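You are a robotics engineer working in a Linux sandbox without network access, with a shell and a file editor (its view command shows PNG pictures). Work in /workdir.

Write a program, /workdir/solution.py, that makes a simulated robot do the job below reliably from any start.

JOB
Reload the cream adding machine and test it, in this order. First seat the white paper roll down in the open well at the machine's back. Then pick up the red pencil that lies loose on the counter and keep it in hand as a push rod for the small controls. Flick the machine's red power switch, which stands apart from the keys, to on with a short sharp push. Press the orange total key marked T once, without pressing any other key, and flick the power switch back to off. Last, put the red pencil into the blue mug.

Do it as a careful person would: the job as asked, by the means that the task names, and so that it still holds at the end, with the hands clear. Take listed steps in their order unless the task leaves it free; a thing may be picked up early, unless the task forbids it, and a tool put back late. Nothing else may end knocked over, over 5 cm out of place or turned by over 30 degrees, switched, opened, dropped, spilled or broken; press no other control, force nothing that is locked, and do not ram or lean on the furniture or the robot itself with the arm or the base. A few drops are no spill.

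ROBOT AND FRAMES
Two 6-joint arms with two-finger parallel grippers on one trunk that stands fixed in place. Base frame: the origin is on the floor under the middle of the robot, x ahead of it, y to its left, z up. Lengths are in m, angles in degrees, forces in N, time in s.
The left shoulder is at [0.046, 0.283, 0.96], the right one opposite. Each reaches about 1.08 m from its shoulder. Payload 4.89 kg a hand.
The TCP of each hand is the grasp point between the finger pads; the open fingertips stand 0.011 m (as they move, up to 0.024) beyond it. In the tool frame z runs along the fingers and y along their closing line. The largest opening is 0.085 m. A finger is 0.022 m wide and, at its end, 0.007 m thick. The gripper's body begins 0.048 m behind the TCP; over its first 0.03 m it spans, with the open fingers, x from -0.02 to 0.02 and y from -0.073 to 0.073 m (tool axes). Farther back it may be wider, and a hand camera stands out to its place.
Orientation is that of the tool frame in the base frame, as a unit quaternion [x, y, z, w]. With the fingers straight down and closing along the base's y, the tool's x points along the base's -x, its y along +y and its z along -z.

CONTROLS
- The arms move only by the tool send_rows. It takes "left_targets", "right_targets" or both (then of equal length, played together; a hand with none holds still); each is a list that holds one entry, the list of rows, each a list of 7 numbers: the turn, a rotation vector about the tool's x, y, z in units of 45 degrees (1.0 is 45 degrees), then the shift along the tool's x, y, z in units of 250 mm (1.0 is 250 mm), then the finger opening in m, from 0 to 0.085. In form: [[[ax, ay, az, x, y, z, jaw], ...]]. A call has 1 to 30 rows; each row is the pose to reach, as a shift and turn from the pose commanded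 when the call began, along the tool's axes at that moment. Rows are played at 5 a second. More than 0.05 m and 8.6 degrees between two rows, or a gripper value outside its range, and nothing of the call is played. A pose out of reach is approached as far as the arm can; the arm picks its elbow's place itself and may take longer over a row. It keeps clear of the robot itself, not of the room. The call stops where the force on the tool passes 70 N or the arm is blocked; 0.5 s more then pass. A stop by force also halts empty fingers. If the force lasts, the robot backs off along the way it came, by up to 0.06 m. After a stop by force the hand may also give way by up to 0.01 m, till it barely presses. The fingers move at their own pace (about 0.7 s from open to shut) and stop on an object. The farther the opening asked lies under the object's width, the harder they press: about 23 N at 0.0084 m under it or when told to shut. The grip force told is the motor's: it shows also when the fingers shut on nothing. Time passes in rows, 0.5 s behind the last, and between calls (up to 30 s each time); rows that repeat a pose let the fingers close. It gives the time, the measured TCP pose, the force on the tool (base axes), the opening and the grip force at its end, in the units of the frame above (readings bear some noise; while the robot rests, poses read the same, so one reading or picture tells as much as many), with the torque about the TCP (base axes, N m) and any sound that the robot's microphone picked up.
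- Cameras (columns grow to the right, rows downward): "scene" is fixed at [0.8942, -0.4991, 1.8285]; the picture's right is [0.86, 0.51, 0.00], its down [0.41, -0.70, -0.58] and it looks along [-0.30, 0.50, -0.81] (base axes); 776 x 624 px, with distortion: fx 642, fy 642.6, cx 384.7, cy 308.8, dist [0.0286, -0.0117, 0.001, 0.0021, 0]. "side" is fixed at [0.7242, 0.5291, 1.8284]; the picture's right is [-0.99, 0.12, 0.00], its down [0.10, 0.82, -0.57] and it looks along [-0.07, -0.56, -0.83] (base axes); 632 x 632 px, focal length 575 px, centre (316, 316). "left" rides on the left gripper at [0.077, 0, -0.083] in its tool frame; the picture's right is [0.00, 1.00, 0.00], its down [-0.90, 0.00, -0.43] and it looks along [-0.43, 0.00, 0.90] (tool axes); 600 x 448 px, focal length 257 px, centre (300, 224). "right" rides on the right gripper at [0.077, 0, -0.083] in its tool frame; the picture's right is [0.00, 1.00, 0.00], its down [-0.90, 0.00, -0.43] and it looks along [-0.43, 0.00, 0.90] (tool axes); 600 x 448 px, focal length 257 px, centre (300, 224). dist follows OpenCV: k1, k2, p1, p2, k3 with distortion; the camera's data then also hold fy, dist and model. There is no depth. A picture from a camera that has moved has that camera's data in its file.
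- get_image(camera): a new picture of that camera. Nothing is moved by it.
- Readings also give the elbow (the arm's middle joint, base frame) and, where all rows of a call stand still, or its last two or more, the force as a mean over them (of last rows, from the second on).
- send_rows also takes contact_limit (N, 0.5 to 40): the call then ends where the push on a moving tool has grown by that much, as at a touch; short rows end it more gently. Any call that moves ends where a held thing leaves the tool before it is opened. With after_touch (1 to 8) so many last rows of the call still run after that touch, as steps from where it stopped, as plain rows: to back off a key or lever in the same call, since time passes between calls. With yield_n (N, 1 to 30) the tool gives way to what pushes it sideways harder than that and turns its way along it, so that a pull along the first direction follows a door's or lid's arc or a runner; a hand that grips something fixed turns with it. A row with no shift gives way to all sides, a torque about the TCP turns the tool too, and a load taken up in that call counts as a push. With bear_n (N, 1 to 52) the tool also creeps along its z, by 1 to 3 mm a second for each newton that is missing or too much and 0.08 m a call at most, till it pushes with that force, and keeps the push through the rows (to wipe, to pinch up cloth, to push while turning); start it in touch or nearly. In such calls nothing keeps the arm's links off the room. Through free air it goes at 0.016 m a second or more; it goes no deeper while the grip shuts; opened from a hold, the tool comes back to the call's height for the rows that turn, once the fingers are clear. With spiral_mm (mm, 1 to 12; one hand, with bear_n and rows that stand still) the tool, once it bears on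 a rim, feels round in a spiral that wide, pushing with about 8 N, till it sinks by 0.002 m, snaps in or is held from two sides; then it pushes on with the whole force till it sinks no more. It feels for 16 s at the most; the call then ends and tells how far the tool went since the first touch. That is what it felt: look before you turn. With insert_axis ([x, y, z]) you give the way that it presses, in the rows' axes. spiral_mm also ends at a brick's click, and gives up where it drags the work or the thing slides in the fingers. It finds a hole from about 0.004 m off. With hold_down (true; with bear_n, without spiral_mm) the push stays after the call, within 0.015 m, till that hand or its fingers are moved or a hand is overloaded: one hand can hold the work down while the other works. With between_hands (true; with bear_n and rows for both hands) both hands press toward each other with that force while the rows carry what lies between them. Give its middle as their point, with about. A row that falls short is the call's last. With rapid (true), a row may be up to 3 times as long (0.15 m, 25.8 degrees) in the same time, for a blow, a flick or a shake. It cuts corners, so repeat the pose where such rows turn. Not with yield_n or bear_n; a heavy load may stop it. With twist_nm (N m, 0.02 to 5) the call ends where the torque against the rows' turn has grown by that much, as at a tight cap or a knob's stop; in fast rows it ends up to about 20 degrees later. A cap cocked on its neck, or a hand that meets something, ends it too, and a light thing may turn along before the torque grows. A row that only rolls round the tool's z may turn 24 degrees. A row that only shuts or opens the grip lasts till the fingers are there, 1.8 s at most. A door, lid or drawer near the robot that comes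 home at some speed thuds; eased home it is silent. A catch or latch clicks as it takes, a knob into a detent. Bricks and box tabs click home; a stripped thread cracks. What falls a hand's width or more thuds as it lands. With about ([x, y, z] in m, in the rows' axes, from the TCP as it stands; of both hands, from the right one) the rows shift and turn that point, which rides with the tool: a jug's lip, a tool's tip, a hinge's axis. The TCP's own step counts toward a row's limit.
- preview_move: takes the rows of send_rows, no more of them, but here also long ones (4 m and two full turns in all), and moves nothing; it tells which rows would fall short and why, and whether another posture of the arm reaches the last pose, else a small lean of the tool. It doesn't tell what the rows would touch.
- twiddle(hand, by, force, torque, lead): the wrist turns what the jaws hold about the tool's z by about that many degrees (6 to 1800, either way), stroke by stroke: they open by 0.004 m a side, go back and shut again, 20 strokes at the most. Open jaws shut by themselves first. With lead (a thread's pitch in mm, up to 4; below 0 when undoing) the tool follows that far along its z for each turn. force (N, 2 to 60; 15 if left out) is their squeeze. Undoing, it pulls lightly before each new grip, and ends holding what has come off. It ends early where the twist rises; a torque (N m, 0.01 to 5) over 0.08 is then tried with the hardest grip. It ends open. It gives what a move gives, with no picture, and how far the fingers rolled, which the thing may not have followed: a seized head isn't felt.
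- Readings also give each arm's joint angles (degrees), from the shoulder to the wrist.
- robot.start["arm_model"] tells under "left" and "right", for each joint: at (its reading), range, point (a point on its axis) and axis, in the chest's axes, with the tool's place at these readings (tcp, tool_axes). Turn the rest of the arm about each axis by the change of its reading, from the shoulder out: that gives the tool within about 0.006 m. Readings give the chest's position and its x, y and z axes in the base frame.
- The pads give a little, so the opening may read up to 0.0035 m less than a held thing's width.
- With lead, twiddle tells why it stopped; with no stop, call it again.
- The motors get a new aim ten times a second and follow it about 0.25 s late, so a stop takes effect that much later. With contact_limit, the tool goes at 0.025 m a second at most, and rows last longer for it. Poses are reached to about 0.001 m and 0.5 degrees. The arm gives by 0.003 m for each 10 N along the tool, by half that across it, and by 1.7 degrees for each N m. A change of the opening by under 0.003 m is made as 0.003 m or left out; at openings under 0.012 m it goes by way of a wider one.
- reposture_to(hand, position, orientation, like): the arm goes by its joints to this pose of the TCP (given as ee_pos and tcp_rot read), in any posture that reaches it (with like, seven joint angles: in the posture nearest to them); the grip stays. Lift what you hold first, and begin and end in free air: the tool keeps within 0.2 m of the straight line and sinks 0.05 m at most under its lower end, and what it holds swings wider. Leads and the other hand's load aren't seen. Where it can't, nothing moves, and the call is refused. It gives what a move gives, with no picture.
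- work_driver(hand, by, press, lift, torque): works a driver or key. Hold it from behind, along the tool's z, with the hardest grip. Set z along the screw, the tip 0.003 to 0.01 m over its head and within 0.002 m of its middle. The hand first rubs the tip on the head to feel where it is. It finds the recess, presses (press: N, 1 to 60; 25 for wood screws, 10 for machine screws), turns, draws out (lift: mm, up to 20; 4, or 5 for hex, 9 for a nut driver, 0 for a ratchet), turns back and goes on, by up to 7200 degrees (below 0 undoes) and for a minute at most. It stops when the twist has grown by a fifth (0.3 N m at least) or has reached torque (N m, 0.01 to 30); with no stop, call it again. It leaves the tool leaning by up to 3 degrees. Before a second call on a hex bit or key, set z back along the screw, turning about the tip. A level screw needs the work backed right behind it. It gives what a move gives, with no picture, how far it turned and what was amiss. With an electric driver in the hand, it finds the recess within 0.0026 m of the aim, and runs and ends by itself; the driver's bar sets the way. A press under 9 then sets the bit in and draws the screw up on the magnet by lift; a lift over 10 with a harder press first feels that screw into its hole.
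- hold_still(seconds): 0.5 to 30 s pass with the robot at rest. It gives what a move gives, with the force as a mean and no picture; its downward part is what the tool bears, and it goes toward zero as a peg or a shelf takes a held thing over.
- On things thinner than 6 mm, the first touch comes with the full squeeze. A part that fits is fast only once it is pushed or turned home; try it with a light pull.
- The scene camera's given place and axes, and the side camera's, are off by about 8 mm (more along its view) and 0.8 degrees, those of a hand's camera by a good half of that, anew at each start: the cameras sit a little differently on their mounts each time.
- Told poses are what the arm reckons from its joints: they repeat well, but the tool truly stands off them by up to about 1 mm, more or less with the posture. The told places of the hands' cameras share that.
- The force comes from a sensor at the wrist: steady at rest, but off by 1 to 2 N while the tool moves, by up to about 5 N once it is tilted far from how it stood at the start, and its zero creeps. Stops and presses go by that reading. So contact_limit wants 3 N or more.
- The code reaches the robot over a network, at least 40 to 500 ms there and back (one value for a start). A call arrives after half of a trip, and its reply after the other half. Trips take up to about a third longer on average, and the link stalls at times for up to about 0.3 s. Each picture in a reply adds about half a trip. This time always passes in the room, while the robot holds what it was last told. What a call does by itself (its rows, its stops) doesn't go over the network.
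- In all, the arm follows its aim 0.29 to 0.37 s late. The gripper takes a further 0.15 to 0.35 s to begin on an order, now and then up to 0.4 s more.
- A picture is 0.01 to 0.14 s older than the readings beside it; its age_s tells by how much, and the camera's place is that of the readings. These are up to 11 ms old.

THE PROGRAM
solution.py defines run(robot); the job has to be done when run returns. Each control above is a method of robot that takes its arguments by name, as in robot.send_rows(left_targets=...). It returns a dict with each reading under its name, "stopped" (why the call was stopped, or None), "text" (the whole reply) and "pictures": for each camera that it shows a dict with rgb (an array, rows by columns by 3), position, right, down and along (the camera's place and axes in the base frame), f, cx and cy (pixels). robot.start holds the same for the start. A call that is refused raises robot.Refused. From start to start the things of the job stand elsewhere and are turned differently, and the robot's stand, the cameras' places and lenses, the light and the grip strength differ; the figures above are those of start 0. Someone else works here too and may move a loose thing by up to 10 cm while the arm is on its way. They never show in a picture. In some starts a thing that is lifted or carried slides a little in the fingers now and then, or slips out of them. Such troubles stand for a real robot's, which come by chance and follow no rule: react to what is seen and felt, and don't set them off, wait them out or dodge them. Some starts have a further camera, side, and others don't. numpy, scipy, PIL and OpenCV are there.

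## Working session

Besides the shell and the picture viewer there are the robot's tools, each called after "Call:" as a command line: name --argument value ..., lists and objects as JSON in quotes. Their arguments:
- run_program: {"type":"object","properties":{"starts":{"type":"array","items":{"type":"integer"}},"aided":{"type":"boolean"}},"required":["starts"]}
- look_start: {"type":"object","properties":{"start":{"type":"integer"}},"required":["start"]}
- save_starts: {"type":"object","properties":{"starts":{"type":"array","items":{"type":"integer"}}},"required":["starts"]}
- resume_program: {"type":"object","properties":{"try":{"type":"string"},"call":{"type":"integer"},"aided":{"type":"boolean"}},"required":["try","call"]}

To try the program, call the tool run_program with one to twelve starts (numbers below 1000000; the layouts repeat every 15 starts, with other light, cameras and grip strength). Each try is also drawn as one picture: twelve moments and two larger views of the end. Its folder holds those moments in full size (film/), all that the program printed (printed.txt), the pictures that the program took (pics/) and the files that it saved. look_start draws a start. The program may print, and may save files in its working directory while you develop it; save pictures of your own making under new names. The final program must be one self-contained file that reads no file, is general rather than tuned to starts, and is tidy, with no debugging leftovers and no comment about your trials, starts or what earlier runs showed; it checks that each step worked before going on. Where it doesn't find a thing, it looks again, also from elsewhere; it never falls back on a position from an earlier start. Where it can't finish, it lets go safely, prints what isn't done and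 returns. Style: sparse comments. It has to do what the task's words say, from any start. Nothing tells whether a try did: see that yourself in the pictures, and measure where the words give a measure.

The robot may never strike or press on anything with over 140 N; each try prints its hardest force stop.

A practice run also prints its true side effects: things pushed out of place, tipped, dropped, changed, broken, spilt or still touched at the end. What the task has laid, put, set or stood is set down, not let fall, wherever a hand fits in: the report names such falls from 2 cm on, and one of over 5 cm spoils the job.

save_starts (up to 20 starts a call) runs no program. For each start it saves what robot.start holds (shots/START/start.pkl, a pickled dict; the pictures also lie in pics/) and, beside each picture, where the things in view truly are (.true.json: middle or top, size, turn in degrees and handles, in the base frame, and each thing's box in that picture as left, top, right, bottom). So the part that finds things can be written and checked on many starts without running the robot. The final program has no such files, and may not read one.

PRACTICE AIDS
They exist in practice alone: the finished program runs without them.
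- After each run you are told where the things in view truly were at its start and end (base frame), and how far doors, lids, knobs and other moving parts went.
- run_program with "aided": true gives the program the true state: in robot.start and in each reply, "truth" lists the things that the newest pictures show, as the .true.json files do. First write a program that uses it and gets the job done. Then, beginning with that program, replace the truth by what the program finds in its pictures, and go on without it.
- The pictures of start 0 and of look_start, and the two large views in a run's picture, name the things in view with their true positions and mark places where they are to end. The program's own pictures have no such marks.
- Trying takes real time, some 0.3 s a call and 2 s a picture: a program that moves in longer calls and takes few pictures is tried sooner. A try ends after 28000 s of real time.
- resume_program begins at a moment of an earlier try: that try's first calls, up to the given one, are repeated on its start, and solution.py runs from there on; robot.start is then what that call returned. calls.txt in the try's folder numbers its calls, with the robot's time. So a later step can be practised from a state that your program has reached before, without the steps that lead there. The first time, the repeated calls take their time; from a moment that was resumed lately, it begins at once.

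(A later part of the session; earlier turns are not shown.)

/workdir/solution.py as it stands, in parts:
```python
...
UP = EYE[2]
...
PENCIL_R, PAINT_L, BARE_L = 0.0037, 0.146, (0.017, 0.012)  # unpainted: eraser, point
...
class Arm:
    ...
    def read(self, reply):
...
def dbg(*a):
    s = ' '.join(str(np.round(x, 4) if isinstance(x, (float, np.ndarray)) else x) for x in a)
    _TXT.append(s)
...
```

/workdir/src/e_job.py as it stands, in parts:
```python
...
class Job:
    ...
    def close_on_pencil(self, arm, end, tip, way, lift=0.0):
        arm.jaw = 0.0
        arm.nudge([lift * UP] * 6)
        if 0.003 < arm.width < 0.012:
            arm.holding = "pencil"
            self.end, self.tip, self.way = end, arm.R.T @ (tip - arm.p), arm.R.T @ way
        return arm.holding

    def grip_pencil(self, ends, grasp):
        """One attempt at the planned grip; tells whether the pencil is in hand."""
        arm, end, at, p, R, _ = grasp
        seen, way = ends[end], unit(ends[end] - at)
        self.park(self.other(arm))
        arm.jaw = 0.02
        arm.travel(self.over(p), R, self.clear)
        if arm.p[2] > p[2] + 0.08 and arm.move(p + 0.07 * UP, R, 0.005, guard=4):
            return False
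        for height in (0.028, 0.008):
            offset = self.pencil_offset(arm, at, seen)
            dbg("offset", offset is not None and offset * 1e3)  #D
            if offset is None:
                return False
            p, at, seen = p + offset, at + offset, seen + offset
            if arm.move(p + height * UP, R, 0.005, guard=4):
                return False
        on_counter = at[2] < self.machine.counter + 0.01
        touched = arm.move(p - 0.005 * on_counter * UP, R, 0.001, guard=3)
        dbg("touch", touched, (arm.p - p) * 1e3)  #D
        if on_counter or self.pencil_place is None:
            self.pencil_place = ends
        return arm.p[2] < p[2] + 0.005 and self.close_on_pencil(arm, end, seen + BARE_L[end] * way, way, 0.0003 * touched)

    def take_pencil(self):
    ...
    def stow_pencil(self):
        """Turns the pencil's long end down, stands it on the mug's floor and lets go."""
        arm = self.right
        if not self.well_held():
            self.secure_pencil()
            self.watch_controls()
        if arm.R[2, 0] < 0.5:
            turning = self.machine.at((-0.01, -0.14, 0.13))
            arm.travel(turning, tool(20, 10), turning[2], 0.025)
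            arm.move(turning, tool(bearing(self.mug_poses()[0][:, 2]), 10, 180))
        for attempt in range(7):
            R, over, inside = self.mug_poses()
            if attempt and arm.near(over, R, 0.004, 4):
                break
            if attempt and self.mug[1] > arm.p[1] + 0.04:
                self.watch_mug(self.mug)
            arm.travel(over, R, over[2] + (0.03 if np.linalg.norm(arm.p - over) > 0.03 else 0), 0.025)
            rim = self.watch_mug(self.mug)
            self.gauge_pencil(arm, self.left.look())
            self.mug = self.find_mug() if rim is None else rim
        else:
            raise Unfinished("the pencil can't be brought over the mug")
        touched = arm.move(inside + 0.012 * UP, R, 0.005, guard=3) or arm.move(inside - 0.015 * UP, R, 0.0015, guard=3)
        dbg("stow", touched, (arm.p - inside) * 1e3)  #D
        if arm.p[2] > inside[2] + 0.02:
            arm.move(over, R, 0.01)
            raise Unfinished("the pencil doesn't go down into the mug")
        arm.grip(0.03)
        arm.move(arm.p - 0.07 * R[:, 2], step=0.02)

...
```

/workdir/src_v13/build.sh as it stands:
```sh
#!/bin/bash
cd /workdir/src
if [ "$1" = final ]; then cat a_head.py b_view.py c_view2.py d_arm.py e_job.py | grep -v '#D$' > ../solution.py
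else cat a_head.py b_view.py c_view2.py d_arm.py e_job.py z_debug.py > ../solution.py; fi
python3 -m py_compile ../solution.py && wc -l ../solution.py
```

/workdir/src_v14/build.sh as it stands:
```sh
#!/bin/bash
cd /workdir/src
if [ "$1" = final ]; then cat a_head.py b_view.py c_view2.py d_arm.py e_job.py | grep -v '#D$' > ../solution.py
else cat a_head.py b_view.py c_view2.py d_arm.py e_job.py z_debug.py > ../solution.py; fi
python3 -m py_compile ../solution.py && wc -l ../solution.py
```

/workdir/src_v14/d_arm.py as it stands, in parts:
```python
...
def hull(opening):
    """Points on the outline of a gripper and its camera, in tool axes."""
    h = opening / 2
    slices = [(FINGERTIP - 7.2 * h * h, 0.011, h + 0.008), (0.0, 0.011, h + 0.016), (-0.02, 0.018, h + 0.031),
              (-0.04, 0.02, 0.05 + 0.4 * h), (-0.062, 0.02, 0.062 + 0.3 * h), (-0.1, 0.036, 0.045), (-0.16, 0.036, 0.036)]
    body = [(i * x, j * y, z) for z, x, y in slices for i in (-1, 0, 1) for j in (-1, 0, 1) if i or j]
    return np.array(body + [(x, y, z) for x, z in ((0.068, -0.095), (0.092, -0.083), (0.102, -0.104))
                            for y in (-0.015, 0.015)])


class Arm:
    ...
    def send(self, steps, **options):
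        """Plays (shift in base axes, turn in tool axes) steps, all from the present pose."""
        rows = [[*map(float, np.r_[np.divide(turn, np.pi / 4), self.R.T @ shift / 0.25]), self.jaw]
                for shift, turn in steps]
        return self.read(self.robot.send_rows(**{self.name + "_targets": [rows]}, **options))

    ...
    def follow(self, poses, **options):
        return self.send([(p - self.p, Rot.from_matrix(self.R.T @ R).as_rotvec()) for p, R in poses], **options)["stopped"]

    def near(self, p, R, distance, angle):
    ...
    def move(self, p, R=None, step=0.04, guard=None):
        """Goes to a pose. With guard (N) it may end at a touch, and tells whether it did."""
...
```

View /workdir/runs/027_start14/film.png

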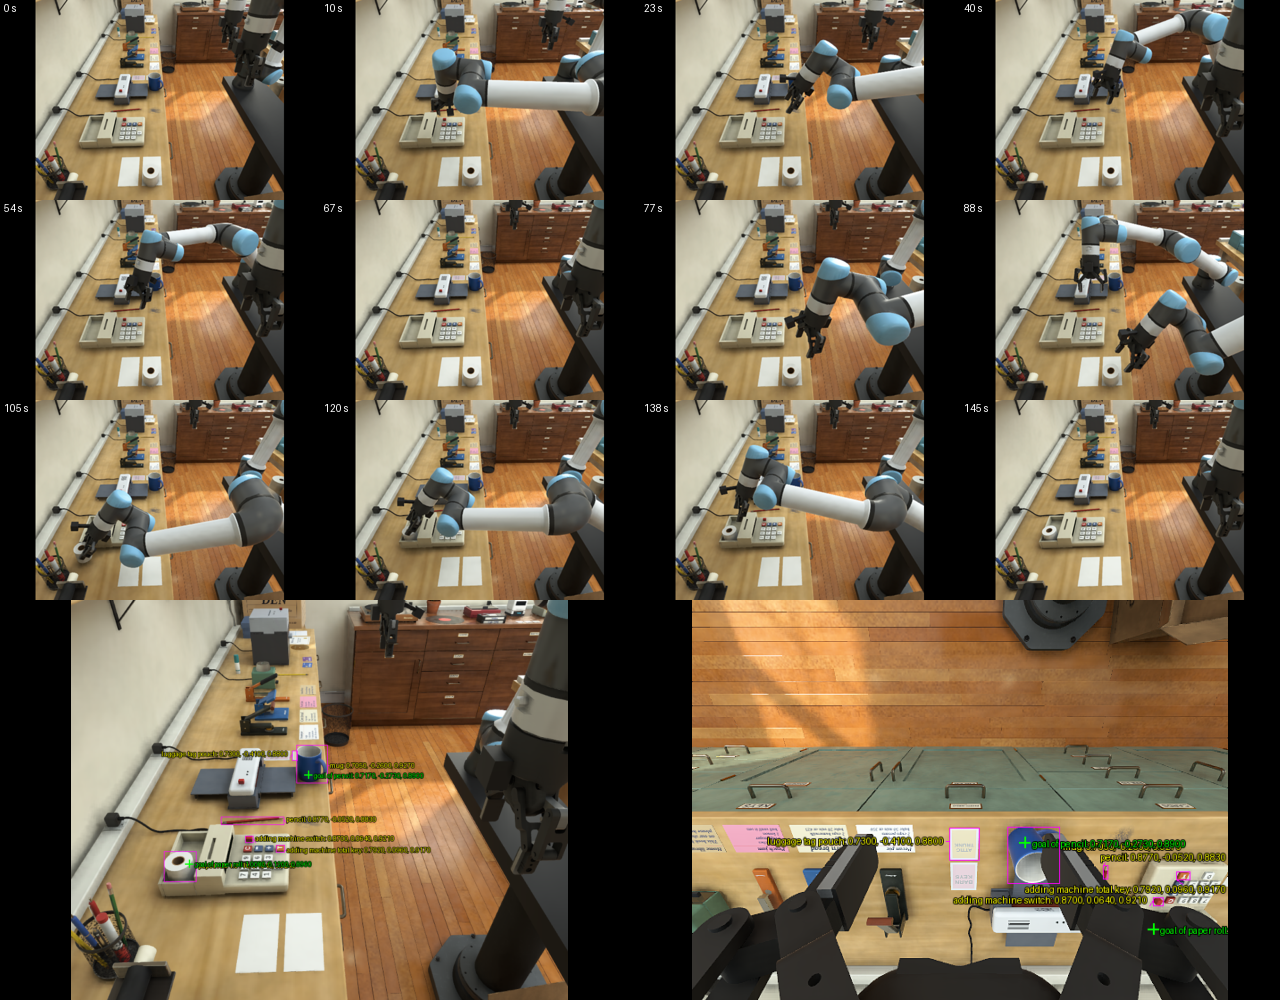

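```bash
cd /workdir; cp -r src src_v15; src/build.sh final; grep -n "dbg\|#D" solution.py; awk 'length>120{print FILENAME": "FNR": "length}' solution.py; python3 -m pyflakes solution.py 2>&1 | head; python3 - <<'E'
import ast,re
s=open('/workdir/solution.py').read()
t=ast.parse(s)
names=[]
for n in ast.walk(t):
    if isinstance(n,(ast.FunctionDef,ast.ClassDef)): names.append(n.name)
for n in t.body:
    if isinstance(n,ast.Assign):
        for x in ast.walk(n.targets[0]):
            if isinstance(x,ast.Name): names.append(x.id)
for n in set(names):
    if len(re.findall(r'\b'+n+r'\b',s))<2: print('unused',n)
for f in ast.walk(t):
    if isinstance(f,ast.FunctionDef):
        st={x.id for x in ast.walk(f) if isinstance(x,ast.Name) and isinstance(x.ctx,ast.Store)}|{a.arg for a in f.args.args}
        ld={x.id for x in ast.walk(f) if isinstance(x,ast.Name) and isinstance(x.ctx,ast.Load)}
        u=st-ld-{'_','self'}
        if u: print(f.name,u)
E
grep -n "#" solution.py; cat src/b_view.py src/c_view2.py | grep -v '#D$'
```

```text
1501 ../solution.py
solution.py: 507: 122
solution.py: 548: 123
solution.py: 1131: 122
python3.13: No module named pyflakes
unused run
find_rods {'n'}
stow_pencil {'touched'}
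13:# The machine's frame: origin on the top of the T key, x toward the well, z up.
29:PENCIL_R, PAINT_L, BARE_L = 0.0037, 0.146, (0.017, 0.012)  # unpainted: eraser, point
34:LEVER, GRIP_DEPTH = 0.052, 0.012  # the pencil's working grip: length that stands out, place along the fingers
80:# ---------------------------------------------------------------- seeing
439:# ---------------------------------------------------------------- moving
635:# ---------------------------------------------------------------- the job
649:        self.refusals = []  # places at which the pencil couldn't be gripped
650:        self.end = self.tip = self.way = None  # the pencil's end on the camera's side of the hand, in tool axes
653:    # ---- looking about
685:    # ---- the machine
778:    # ---- the roll
964:    # ---- taking the pencil
1180:    # ---- getting the pencil deep between the right hand's pads
1249:    # ---- working the controls
1359:    # ---- the mug
1446:    # ---- the whole

# ---------------------------------------------------------------- seeing

class View:
    """A picture with its camera; mount is a correction (shift, turn) in the camera's axes."""

    def __init__(self, pic, mount=np.zeros(6)):
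        self.pic = pic
        R = Rot.from_matrix(np.array([pic["right"], pic["down"], pic["along"]], float).T).as_matrix()
        self.c = np.array(pic["position"], float) + R @ mount[:3]
        self.R = R @ Rot.from_rotvec(mount[3:]).as_matrix()
        self.K = np.array([[pic["f"], 0, pic["cx"]], [0, pic.get("fy") or pic["f"], pic["cy"]], [0, 0, 1.0]])
        self.dist = np.zeros(5) if pic.get("dist") is None else np.array(pic["dist"], float)
        self.wood = None

    def project(self, P):
        X = (np.asarray(P, float) - self.c) @ self.R
        z = np.maximum(X[..., 2], 1e-3)
        x, y = X[..., 0] / z, X[..., 1] / z
        k1, k2, p1, p2, k3 = self.dist
        r2 = np.minimum(x * x + y * y, 3)
        g = 1 + r2 * (k1 + r2 * (k2 + r2 * k3))
        u = x * g + 2 * p1 * x * y + p2 * (r2 + 2 * x * x)
        v = y * g + p1 * (r2 + 2 * y * y) + 2 * p2 * x * y
        return np.stack([u * self.K[0, 0] + self.K[0, 2], v * self.K[1, 1] + self.K[1, 2]], -1)

    def sample(self, P):
        """Colours at a 2-D array of points; black outside the picture."""
        uv = np.clip(self.project(P), -10, 5000).astype(np.float32)
        rgb = np.ascontiguousarray(self.pic["rgb"])
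        return cv2.remap(rgb, uv[..., 0], uv[..., 1], cv2.INTER_LINEAR).astype(np.float32)

    def patch(self, origin, xr, yr, res, axes=EYE):
        """The picture laid flat on a plane, with the points that its pixels stand for."""
        x, y = np.arange(xr[0], xr[1] + res / 2, res), np.arange(yr[0], yr[1] + res / 2, res)
        P = origin + x[:, None, None] * axes[:, 0] + y[None, :, None] * axes[:, 1]
        return self.sample(P), P

    def onto(self, P, z):
        """Where the line of sight through P meets the height z."""
        d = P - self.c
        return self.c + d * ((z - self.c[2]) / d[..., 2])[..., None]

    def bare(self, P, counter):
        """Which points show the counter's wood, the warm hue that prevails round a point on it."""
        if self.wood is None:
            im = self.patch(counter, (-0.15, 0.2), (-0.35, 0.35), 0.01)[0]
            hues = tones(im[im.max(-1) > min(40, im.max() - 1)])[:, 1:]
            self.wood = np.median(hues[hues[:, 1] >= np.median(hues[:, 1])], 0)
        colour = self.sample(P.reshape(-1, *P.shape[-2:])).reshape(P.shape)
        off = tones(colour)[..., 1:] - self.wood
        return (abs(off[..., 0] - 0.04) < 0.14) & (off[..., 1] > -0.2) & (colour.max(-1) > 40)


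def logs(rgb):
    return np.log(rgb + 12)


def redness(rgb):
    return logs(rgb[..., 0]) - logs(np.maximum(rgb[..., 1], rgb[..., 2]))


def blueness(rgb):
    return logs(rgb[..., 2]) - logs(rgb[..., 0])


def tones(rgb):
    v = logs(rgb)
    return np.stack([0.7 * v.mean(-1), v[..., 0] - v[..., 1], v[..., 1] - v[..., 2]], -1)


def disc(radius):
    n = int(radius) + 1
    x, y = np.mgrid[-n:n + 1, -n:n + 1]
    return np.clip(radius + 0.5 - np.hypot(x, y), 0, 1).astype(np.float32)


def triangulate(views, points):
    """The point nearest to the lines of sight through the given points, and the widest miss."""
    across = [EYE - np.outer(unit(p - v.c), unit(p - v.c)) for v, p in zip(views, points)]
    X = np.linalg.solve(sum(across), sum(A @ v.c for A, v in zip(across, views)))
    return X, max(np.linalg.norm(A @ (X - v.c)) for A, v in zip(across, views))


class Machine:
    def __init__(self, pose):
        self.pose = np.array(pose, float)
        self.o, self.A, self.yaw = self.pose[:3], rot(UP, pose[3]), np.degrees(pose[3])
        self.counter = self.o[2] + COUNTER_Z

    def at(self, p):
        return self.o + np.asarray(p, float) @ self.A.T

    def local(self, p):
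        return (p - self.o) @ self.A

    def prints(self, idx):
        return self.at(np.c_[PRINT_XY[idx], np.zeros(len(idx))])

    def covers(self, P, margin=0.0, box=BODY):
        X = self.local(P)
        return ((X[..., 0] > box[0] - margin) & (X[..., 0] < box[1] + margin)
                & (X[..., 1] > box[2] - margin) & (X[..., 1] < box[3] + margin))

    def top(self, P, margin=0.0):
        """The height of the machine, or else of the counter, at points."""
        return self.o[2] + np.max([np.where(self.covers(P, margin, box), z, COUNTER_Z) for box, z in BLOCKS], 0)


def pad_template(res, yaw):
    n = int(0.062 / res)
    X, Y = np.mgrid[-4 * n:4 * n + 1, -4 * n:4 * n + 1] * res / 4
    x = np.cos(yaw) * X + np.sin(yaw) * Y + PAD_MIDDLE[0]
    y = -np.sin(yaw) * X + np.cos(yaw) * Y + PAD_MIDDLE[1]
    im = np.full(X.shape + (3,), (185, 182, 160), np.float32)
    for name, kx, ky in KEYS:
        d = np.maximum(abs(x - kx), abs(y - ky))
        im[d < 0.013] = (155, 152, 135)
        im[d < 0.010] = PAINT.get(name, (220, 220, 215))
        im[(abs(x - kx) < 0.005) & (abs(y - ky) < 0.003)] = (190, 180, 180) if name in PAINT else (120, 120, 120)
    return tones(cv2.GaussianBlur(im, (0, 0), 2.5)[::4, ::4])


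def find_pad(view, middle, span, yaws, res):
    """Best match of the keypad round middle: its score and the machine."""
    im, P = view.patch(middle, (-span[0], span[0]), (-span[1], span[1]), res)
    im, best = tones(im), (-1.0, None)
    for yaw in np.radians(yaws):
        template = pad_template(res, yaw)
        _, score, _, (j, i) = cv2.minMaxLoc(cv2.matchTemplate(im, template, cv2.TM_CCOEFF_NORMED))
        if score > best[0]:
            n = len(template) // 2
            best = score, Machine([*(P[i + n, j + n] - rot(UP, yaw) @ PAD_MIDDLE), yaw])
    return best


def find_prints(view, machine):
    """Which keys' prints are seen and at which pixels, or None."""
    res, corner = 0.0004, -0.02
    im, _ = view.patch(machine.o, (corner, 0.1), (corner, 0.105), res, machine.A)
    centres = KEY_XY
    for tolerance in (2.5, 1.5, 1.0, 0.8):
        found = np.full((len(KEYS), 2), np.nan)
        for k, (name, _, _) in enumerate(KEYS):
            channel = np.ascontiguousarray(im[..., {"T": 2, "+": 0, "-": 0}.get(name, 1)])
            w = cv2.getRectSubPix(channel, (31, 37), tuple(((centres[k] - corner) / res)[::-1]))
            w = w if name in PAINT else -w
            low, high = np.percentile(w, [35, 98])
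            if high - low > 20:
                w = np.clip((w - low) / (high - low) - 0.3, 0, 0.6)
                shift = np.array([w.sum(1) @ np.arange(-18, 19), w.sum(0) @ np.arange(-15, 16)]) / w.sum()
                found[k] = centres[k] + res * shift
        idx = np.flatnonzero(~np.isnan(found[:, 0]))
        if len(idx) < 8:
            return None
        M, good = cv2.estimateAffine2D(PRINT_XY[idx] * 1e3, found[idx] * 1e3, ransacReprojThreshold=tolerance)
        if M is None:
            return None
        centres = KEY_XY @ M[:, :2].T + M[:, 2] / 1e3
    idx = idx[good.ravel() > 0]
    if len(idx) < 8 or np.abs(M[:, :2] - np.eye(2)).max() > 0.15:
        return None
    return idx, view.project(machine.at(np.c_[found[idx], np.zeros(len(idx))]))


def read_pad(view, machine, reach=0.03, turn=4):
    """The keys' prints near where the machine is thought to stand, and the machine as matched."""
    yaws = machine.yaw + np.arange(-turn, turn + 1, 2)
    score, near = find_pad(view, machine.at(PAD_MIDDLE), (0.062 + reach,) * 2, yaws, 0.001)
    seen = find_prints(view, near) if score > 0.3 else None
    return seen and (*seen, near)


def calibrate(sights, machine):
    """Fits the machine's pose and the hand cameras' mounts to (hand, picture, keys, pixels) sights.

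    Returns the machine, the mounts and each sight's misfit in standard deviations.
    """
    def misfits(x):
        m, mounts = Machine(x[:4]), {"left": x[4:10], "right": x[10:16]}
        return [np.r_[(View(pic, mounts[hand] + wobble).project(m.prints(idx)) - uv).ravel() / 0.25,
                      wobble / ([0.0005] * 3 + [0.001] * 3)]
                for (hand, pic, idx, uv), wobble in zip(sights, x[16:].reshape(-1, 6))]

    def misfit(x):
        return np.concatenate(misfits(x) + [x[4:16] / (([0.007] * 3 + [0.01] * 3) * 2)])

    x = np.r_[machine.pose, np.zeros(12 + 6 * len(sights))]
    x = least_squares(misfit, x, x_scale=1e-3, max_nfev=30).x
    x = least_squares(misfit, x, x_scale=1e-3, loss="soft_l1", f_scale=2.0, max_nfev=60).x
    return Machine(x[:4]), {"left": x[4:10], "right": x[10:16]}, [np.sqrt(np.mean(m ** 2)) for m in misfits(x)]


def track_machine(view, machine, reach=0.02, turn=2):
    """The machine's place on the counter from one calibrated picture, or None."""
    seen = read_pad(view, machine, reach, turn)
    if not seen:
        return None
    idx, uv, near = seen

    def posed(x):
        return Machine([x[0], x[1], machine.o[2], x[2]])

    fit = least_squares(lambda x: (view.project(posed(x).prints(idx)) - uv).ravel(), near.pose[[0, 1, 3]],
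                        x_scale=1e-3, loss="soft_l1")
    return posed(fit.x) if np.sqrt(np.mean(fit.fun ** 2)) < 1.0 else None


def switch_travel(view, machine):
    """How far the switch stands toward on (0 to 1) as seen from the keys' side, or None."""
    top = machine.at(SWITCH)
    foot = view.onto(machine.at(SWITCH + (0, SWITCH_HALF, -0.012)), top[2]) - top
    reach = (foot @ machine.A)[1]
    axes = machine.A @ np.array([[1, 0.5 * (foot @ machine.A)[0] / reach, 0], [0, 1, 0], [0, 0, 1]])
    im, P = view.patch(top, (-0.003, 0.003), (-0.028, reach + 0.006), 0.0005, axes)
    red = redness(im).mean(0)
    if np.ptp(red) < 0.35:
        return None
    y = machine.local(P[0, red > 0.35 * red.max() + 0.65 * max(red[0], red[-1])])[:, 1]
    if not 0.5 < np.ptp(y) / (reach + SWITCH_HALF) < 1.25:
        return None
    return (SWITCH[1] + SWITCH_BLUR + (reach - SWITCH_HALF - y.min() - y.max()) / 2) / SWITCH_THROW


def find_core(view, middle, span, res=0.001, axes=EYE):
    """The roll's end face in a plane (a dark core in a white ring): its score and the core's place."""
    im, P = view.patch(middle, (-span[0], span[0]), (-span[1], span[1]), res, axes)
    core = disc(0.011 / res)
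    dark = logs(cv2.filter2D(im.max(-1), -1, core / core.sum()))
    pale = logs(cv2.GaussianBlur(im.min(-1), (0, 0), 0.002 / res))
    round_it = [np.roll(pale, (i, j), (0, 1)) for i, j, _ in np.rint(ring(0.021 / res, 12)).astype(int)]
    score = np.sort(round_it, 0)[1] - dark
    score[(cv2.erode(im.max(-1), core.astype(np.uint8)) == 0)] = 0
    score = cv2.GaussianBlur(score, (0, 0), 0.002 / res)
    i, j = np.unravel_index(score.argmax(), score.shape)
    return score[i, j], P[i, j]


def measure_core(view, guess, axes=EYE):
    """The core's middle in the plane of guess, its radius there and how far it is from round; or None."""
    a = np.arange(48) * 2 * np.pi / 48
    out, r = np.c_[np.cos(a), np.sin(a)], np.arange(0.004, 0.024, 0.0002)
    for _ in range(3):
        pale = view.sample(guess + (out @ axes[:, :2].T)[:, None] * r[None, :, None]).min(-1)
        step = np.gradient(cv2.GaussianBlur(pale, (0, 0), 4, sigmaY=0.01), axis=1)
        edge, good = r[step.argmax(1)], np.ones(len(a), bool)
        A = np.c_[out, np.ones(len(a))]
        for tolerance in (0.003, 0.0015, 0.0008):
            x = np.linalg.lstsq(A[good], edge[good], rcond=None)[0]
            good = np.abs(A @ x - edge) < tolerance
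        guess = guess + axes[:, :2] @ x[:2]
    if good.mean() < 0.6 or not 0.7 < x[2] / CORE_R < 1.4:
        return None
    return guess, x[2], np.minimum(np.abs(A @ x - edge), 0.001).mean()


def find_rods(view, middle, span, res):
    """Thin red bars in a level plane, the likeliest pencil first, each as its two ends."""
    im, P = view.patch(middle, (-span[0], span[0]), (-span[1], span[1]), res)
    red = cv2.GaussianBlur(redness(im), (0, 0), 0.001 / res)
    ridge = cv2.morphologyEx(red, cv2.MORPH_TOPHAT, (disc(0.009 / res) > 0.5).astype(np.uint8))
    n, labels, stats, _ = cv2.connectedComponentsWithStats((ridge > 0.25).astype(np.uint8))
    rods = []
    for k in np.flatnonzero(stats[:, cv2.CC_STAT_AREA] * res ** 2 > 2e-4)[1:]:
        inside = labels == k
        inside &= ridge > 0.5 * np.percentile(ridge[inside], 80)
        X = P[inside]
        mean = X.mean(0)
        axes = np.linalg.svd(X - mean, full_matrices=False)[2]
        along, across = ((X - mean) @ axes[:2].T).T
        length = np.ptp(along)
        if 0.07 < length < 0.22 and across.std() < 0.004 and np.median(red[inside]) > 0.45:
            cost = abs(length - PAINT_L) / 0.05 + across.std() / 0.002 - np.median(ridge[inside]) * 2
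            rods.append((cost, np.array([mean + along.min() * axes[0], mean + along.max() * axes[0]])))
    return [ends for _, ends in sorted(rods, key=lambda rod: rod[0])]


def pencil_long(ends, tolerance):
    return abs(np.linalg.norm(ends[0] - ends[1]) - PAINT_L) < tolerance


def eraser_first(view, ends):
    """The ends of the pencil's red part, the one at the eraser first."""
    beyond = np.arange(0.002, BARE_L[0], 0.001)[:, None] * unit(ends[0] - ends[1])
    v = logs(view.sample(np.array([ends[0] + beyond, ends[1] - beyond])))
    pink = ((v[..., 0] + v[..., 2]) / 2 - v[..., 1]).mean(1)
    return ends if pink[0] > pink[1] else ends[::-1]


def find_held_pencil(beside, own, p, R, depth):
    """Where the paint ends on the camera's side of the hand, and the pencil's way, in tool axes; or None."""
    res, middle = 0.0005, np.array([0, 0, depth])
    across = np.arange(-0.02, 0.02001, res)
    along = np.arange(-0.13, 0.10, res)
    clear = (along > -0.07) & (along < 0.03) & (abs(along) > 0.014)

    def strip(origin, angle):
        way, side = np.array([np.cos(angle), 0, np.sin(angle)]), np.array([-np.sin(angle), 0, np.cos(angle)])
        P = origin + along[:, None, None] * way + across[None, :, None] * side
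        red = cv2.GaussianBlur(redness(beside.sample(p + P @ R.T)), (0, 0), 1.5)
        ridge = red - np.maximum(np.roll(red, 14, 1), np.roll(red, -14, 1))
        return red, np.clip(ridge, 0, 0.5), way, side

    def support(angle):
        return strip(middle, angle)[1][clear, 14:-14].mean(0)

    angle = max(np.radians(np.arange(-60, 61, 1.5)), key=lambda a: support(a).max())
    if support(angle).max() < 0.12:
        return None
    origin = middle + across[14 + support(angle).argmax()] * strip(middle, angle)[3]
    near, end = abs(across) < 0.006, 0.03
    for _ in range(3):
        _, ridge, way, side = strip(origin, angle)
        weight = ridge[:, near] ** 2
        good = (ridge[:, near].max(1) > 0.25) & (along < end)
        if good.sum() * res < 0.025:
            return None
        offset = weight[good] @ across[near] / weight[good].sum(1)
        x = least_squares(lambda x: x[0] + x[1] * along[good] - offset, [0, 0], loss="cauchy", f_scale=0.0004).x
        origin, angle = origin + x[0] * side, angle + x[1]
        red, _, way, side = strip(origin, angle)
        back = origin + along[:, None, None] * way - 0.003 * side + np.arange(-2, 3)[:, None] * (0, 0.001, 0)
        red = np.maximum(red[:, abs(across) < 0.002].max(1),
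                         cv2.GaussianBlur(redness(own.sample(p + back @ R.T)), (0, 0), 1.0).max(1))
        paint = np.median(red[clear & (along < 0.015)])
        bare = np.convolve(red < 0.1 + 0.45 * paint, np.ones(3), "same") == 3
        past = np.flatnonzero(bare & (along > 0.012))
        if paint < 0.4 or not len(past):
            return None
        end = along[past[0] - 1]
    return origin + end * way, way


def find_mug(view, middle, span, res):
    """A blue wall under a pale mouth, with the rim at middle's height: the score and the rim's middle."""
    _, P = view.patch(middle, (-span[0], span[0]), (-span[1], span[1]), res)
    toward = (view.c - P) * (1, 1, 0)
    toward /= np.linalg.norm(toward, axis=-1, keepdims=True) + 1e-9
    sideways = np.cross(UP, toward)

    def mean(measure, radius, angles, depths=(0,)):
        return np.mean([measure(view.sample(P + radius * (np.cos(a) * toward + np.sin(a) * sideways) - d * UP))
                        for a in np.radians(angles) for d in depths], 0)

    def blue(rgb):
        return np.clip((blueness(rgb) - 0.15) / 0.35, 0, 1)

    def pale(rgb):
        return np.clip(1.3 - abs(blueness(rgb) + 0.05) / 0.3, 0, 1) * np.clip(rgb.min(-1) / 60, 0, 1)

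    wall = mean(blue, MUG_R, range(-60, 61, 30), (0.008, 0.045, 0.085))
    mouth = mean(pale, MUG_R - 0.008, range(0, 360, 30))
    beyond = mean(lambda rgb: np.maximum(blue(rgb), pale(rgb)), MUG_R + 0.006, range(90, 271, 30))
    before = mean(blue, MUG_R + 0.005, range(-60, 61, 20), (MUG_H,))
    score = wall * mouth * (1 - 0.3 * beyond) * (1 - 0.7 * before)
    peak = P[np.unravel_index(score.argmax(), score.shape)]
    best = (score > 0.93 * score.max()) & (np.linalg.norm(P - peak, axis=-1) < 0.02)
    return score.max(), P[best].mean(0) if best.any() else middle
```

```bash
cd /workdir/src; python3 - <<'E'
def sub(f,a,b):
    s=open(f).read(); assert s.count(a)==1,(f,a,s.count(a)); open(f,'w').write(s.replace(a,b))
sub('b_view.py','n, labels, stats, _ = cv2','_, labels, stats, _ = cv2')
sub('e_job.py','''        touched = arm.move(inside + 0.012 * UP, R, 0.005, guard=3) or arm.move(inside - 0.015 * UP, R, 0.0015, guard=3)
        dbg("stow", touched, (arm.p - inside) * 1e3)  #D
''','''        if not arm.move(inside + 0.012 * UP, R, 0.005, guard=3):
            arm.move(inside - 0.015 * UP, R, 0.0015, guard=3)
        dbg("stow", (arm.p - inside) * 1e3)  #D
''')
sub('e_job.py','''        return arm.p[2] < p[2] + 0.005 and self.close_on_pencil(arm, end, seen + BARE_L[end] * way, way, 0.0003 * touched)
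''','''        tip = seen + BARE_L[end] * way
        return arm.p[2] < p[2] + 0.005 and self.close_on_pencil(arm, end, tip, way, 0.0003 * touched)
''')
sub('d_arm.py','''              (-0.04, 0.02, 0.05 + 0.4 * h), (-0.062, 0.02, 0.062 + 0.3 * h), (-0.1, 0.036, 0.045), (-0.16, 0.036, 0.036)]
''','''              (-0.04, 0.02, 0.05 + 0.4 * h), (-0.062, 0.02, 0.062 + 0.3 * h), (-0.1, 0.036, 0.045),
              (-0.16, 0.036, 0.036)]
''')
sub('d_arm.py','''        return self.send([(p - self.p, Rot.from_matrix(self.R.T @ R).as_rotvec()) for p, R in poses], **options)["stopped"]
''','''        steps = [(p - self.p, Rot.from_matrix(self.R.T @ R).as_rotvec()) for p, R in poses]
        return self.send(steps, **options)["stopped"]
''')
E
./build.sh final; awk 'length>120{print FILENAME": "FNR": "length}' ../solution.py; grep -n -A3 '^def ring' ../solution.py; sed -n 72,84p ../solution.py; sed -n 430,442p ../solution.py;  sed -n 628,640p ../solution.py; md5sum ../solution.py
```

```text
1505 ../solution.py
75:def ring(radius, n):
76-    a = np.arange(n) * 2 * np.pi / n
77-    return radius * np.c_[np.cos(a), np.sin(a), np.zeros(n)]
78-
    return np.array([p[0], p[1], z])


def ring(radius, n):
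    a = np.arange(n) * 2 * np.pi / n
    return radius * np.c_[np.cos(a), np.sin(a), np.zeros(n)]


# ---------------------------------------------------------------- seeing

class View:
    """A picture with its camera; mount is a correction (shift, turn) in the camera's axes."""

    mouth = mean(pale, MUG_R - 0.008, range(0, 360, 30))
    beyond = mean(lambda rgb: np.maximum(blue(rgb), pale(rgb)), MUG_R + 0.006, range(90, 271, 30))
    before = mean(blue, MUG_R + 0.005, range(-60, 61, 20), (MUG_H,))
    score = wall * mouth * (1 - 0.3 * beyond) * (1 - 0.7 * before)
    peak = P[np.unravel_index(score.argmax(), score.shape)]
    best = (score > 0.93 * score.max()) & (np.linalg.norm(P - peak, axis=-1) < 0.02)
    return score.max(), P[best].mean(0) if best.any() else middle


# ---------------------------------------------------------------- moving

class Unfinished(Exception):
    """A step can't be completed."""
        for more in (0, 8, 16, 24, 32):
            for turn in (0, 15, -15, 30, -30):
                R = tool(yaw + turn, slant + more + (17 if roll else -17), roll)
                p = target - distance * tool(yaw + turn, slant + more)[:, 2] - R @ self.eye
                if self.reaches(p, R):
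                    return p, R
        raise Blocked(f"the {self.name} hand can't look at {target.round(2)}")


# ---------------------------------------------------------------- the job

Grasp = namedtuple("Grasp", "arm end at p R crowding")

2bb58e7315991a5e5161b9d5fc9c06a8  ../solution.py
```

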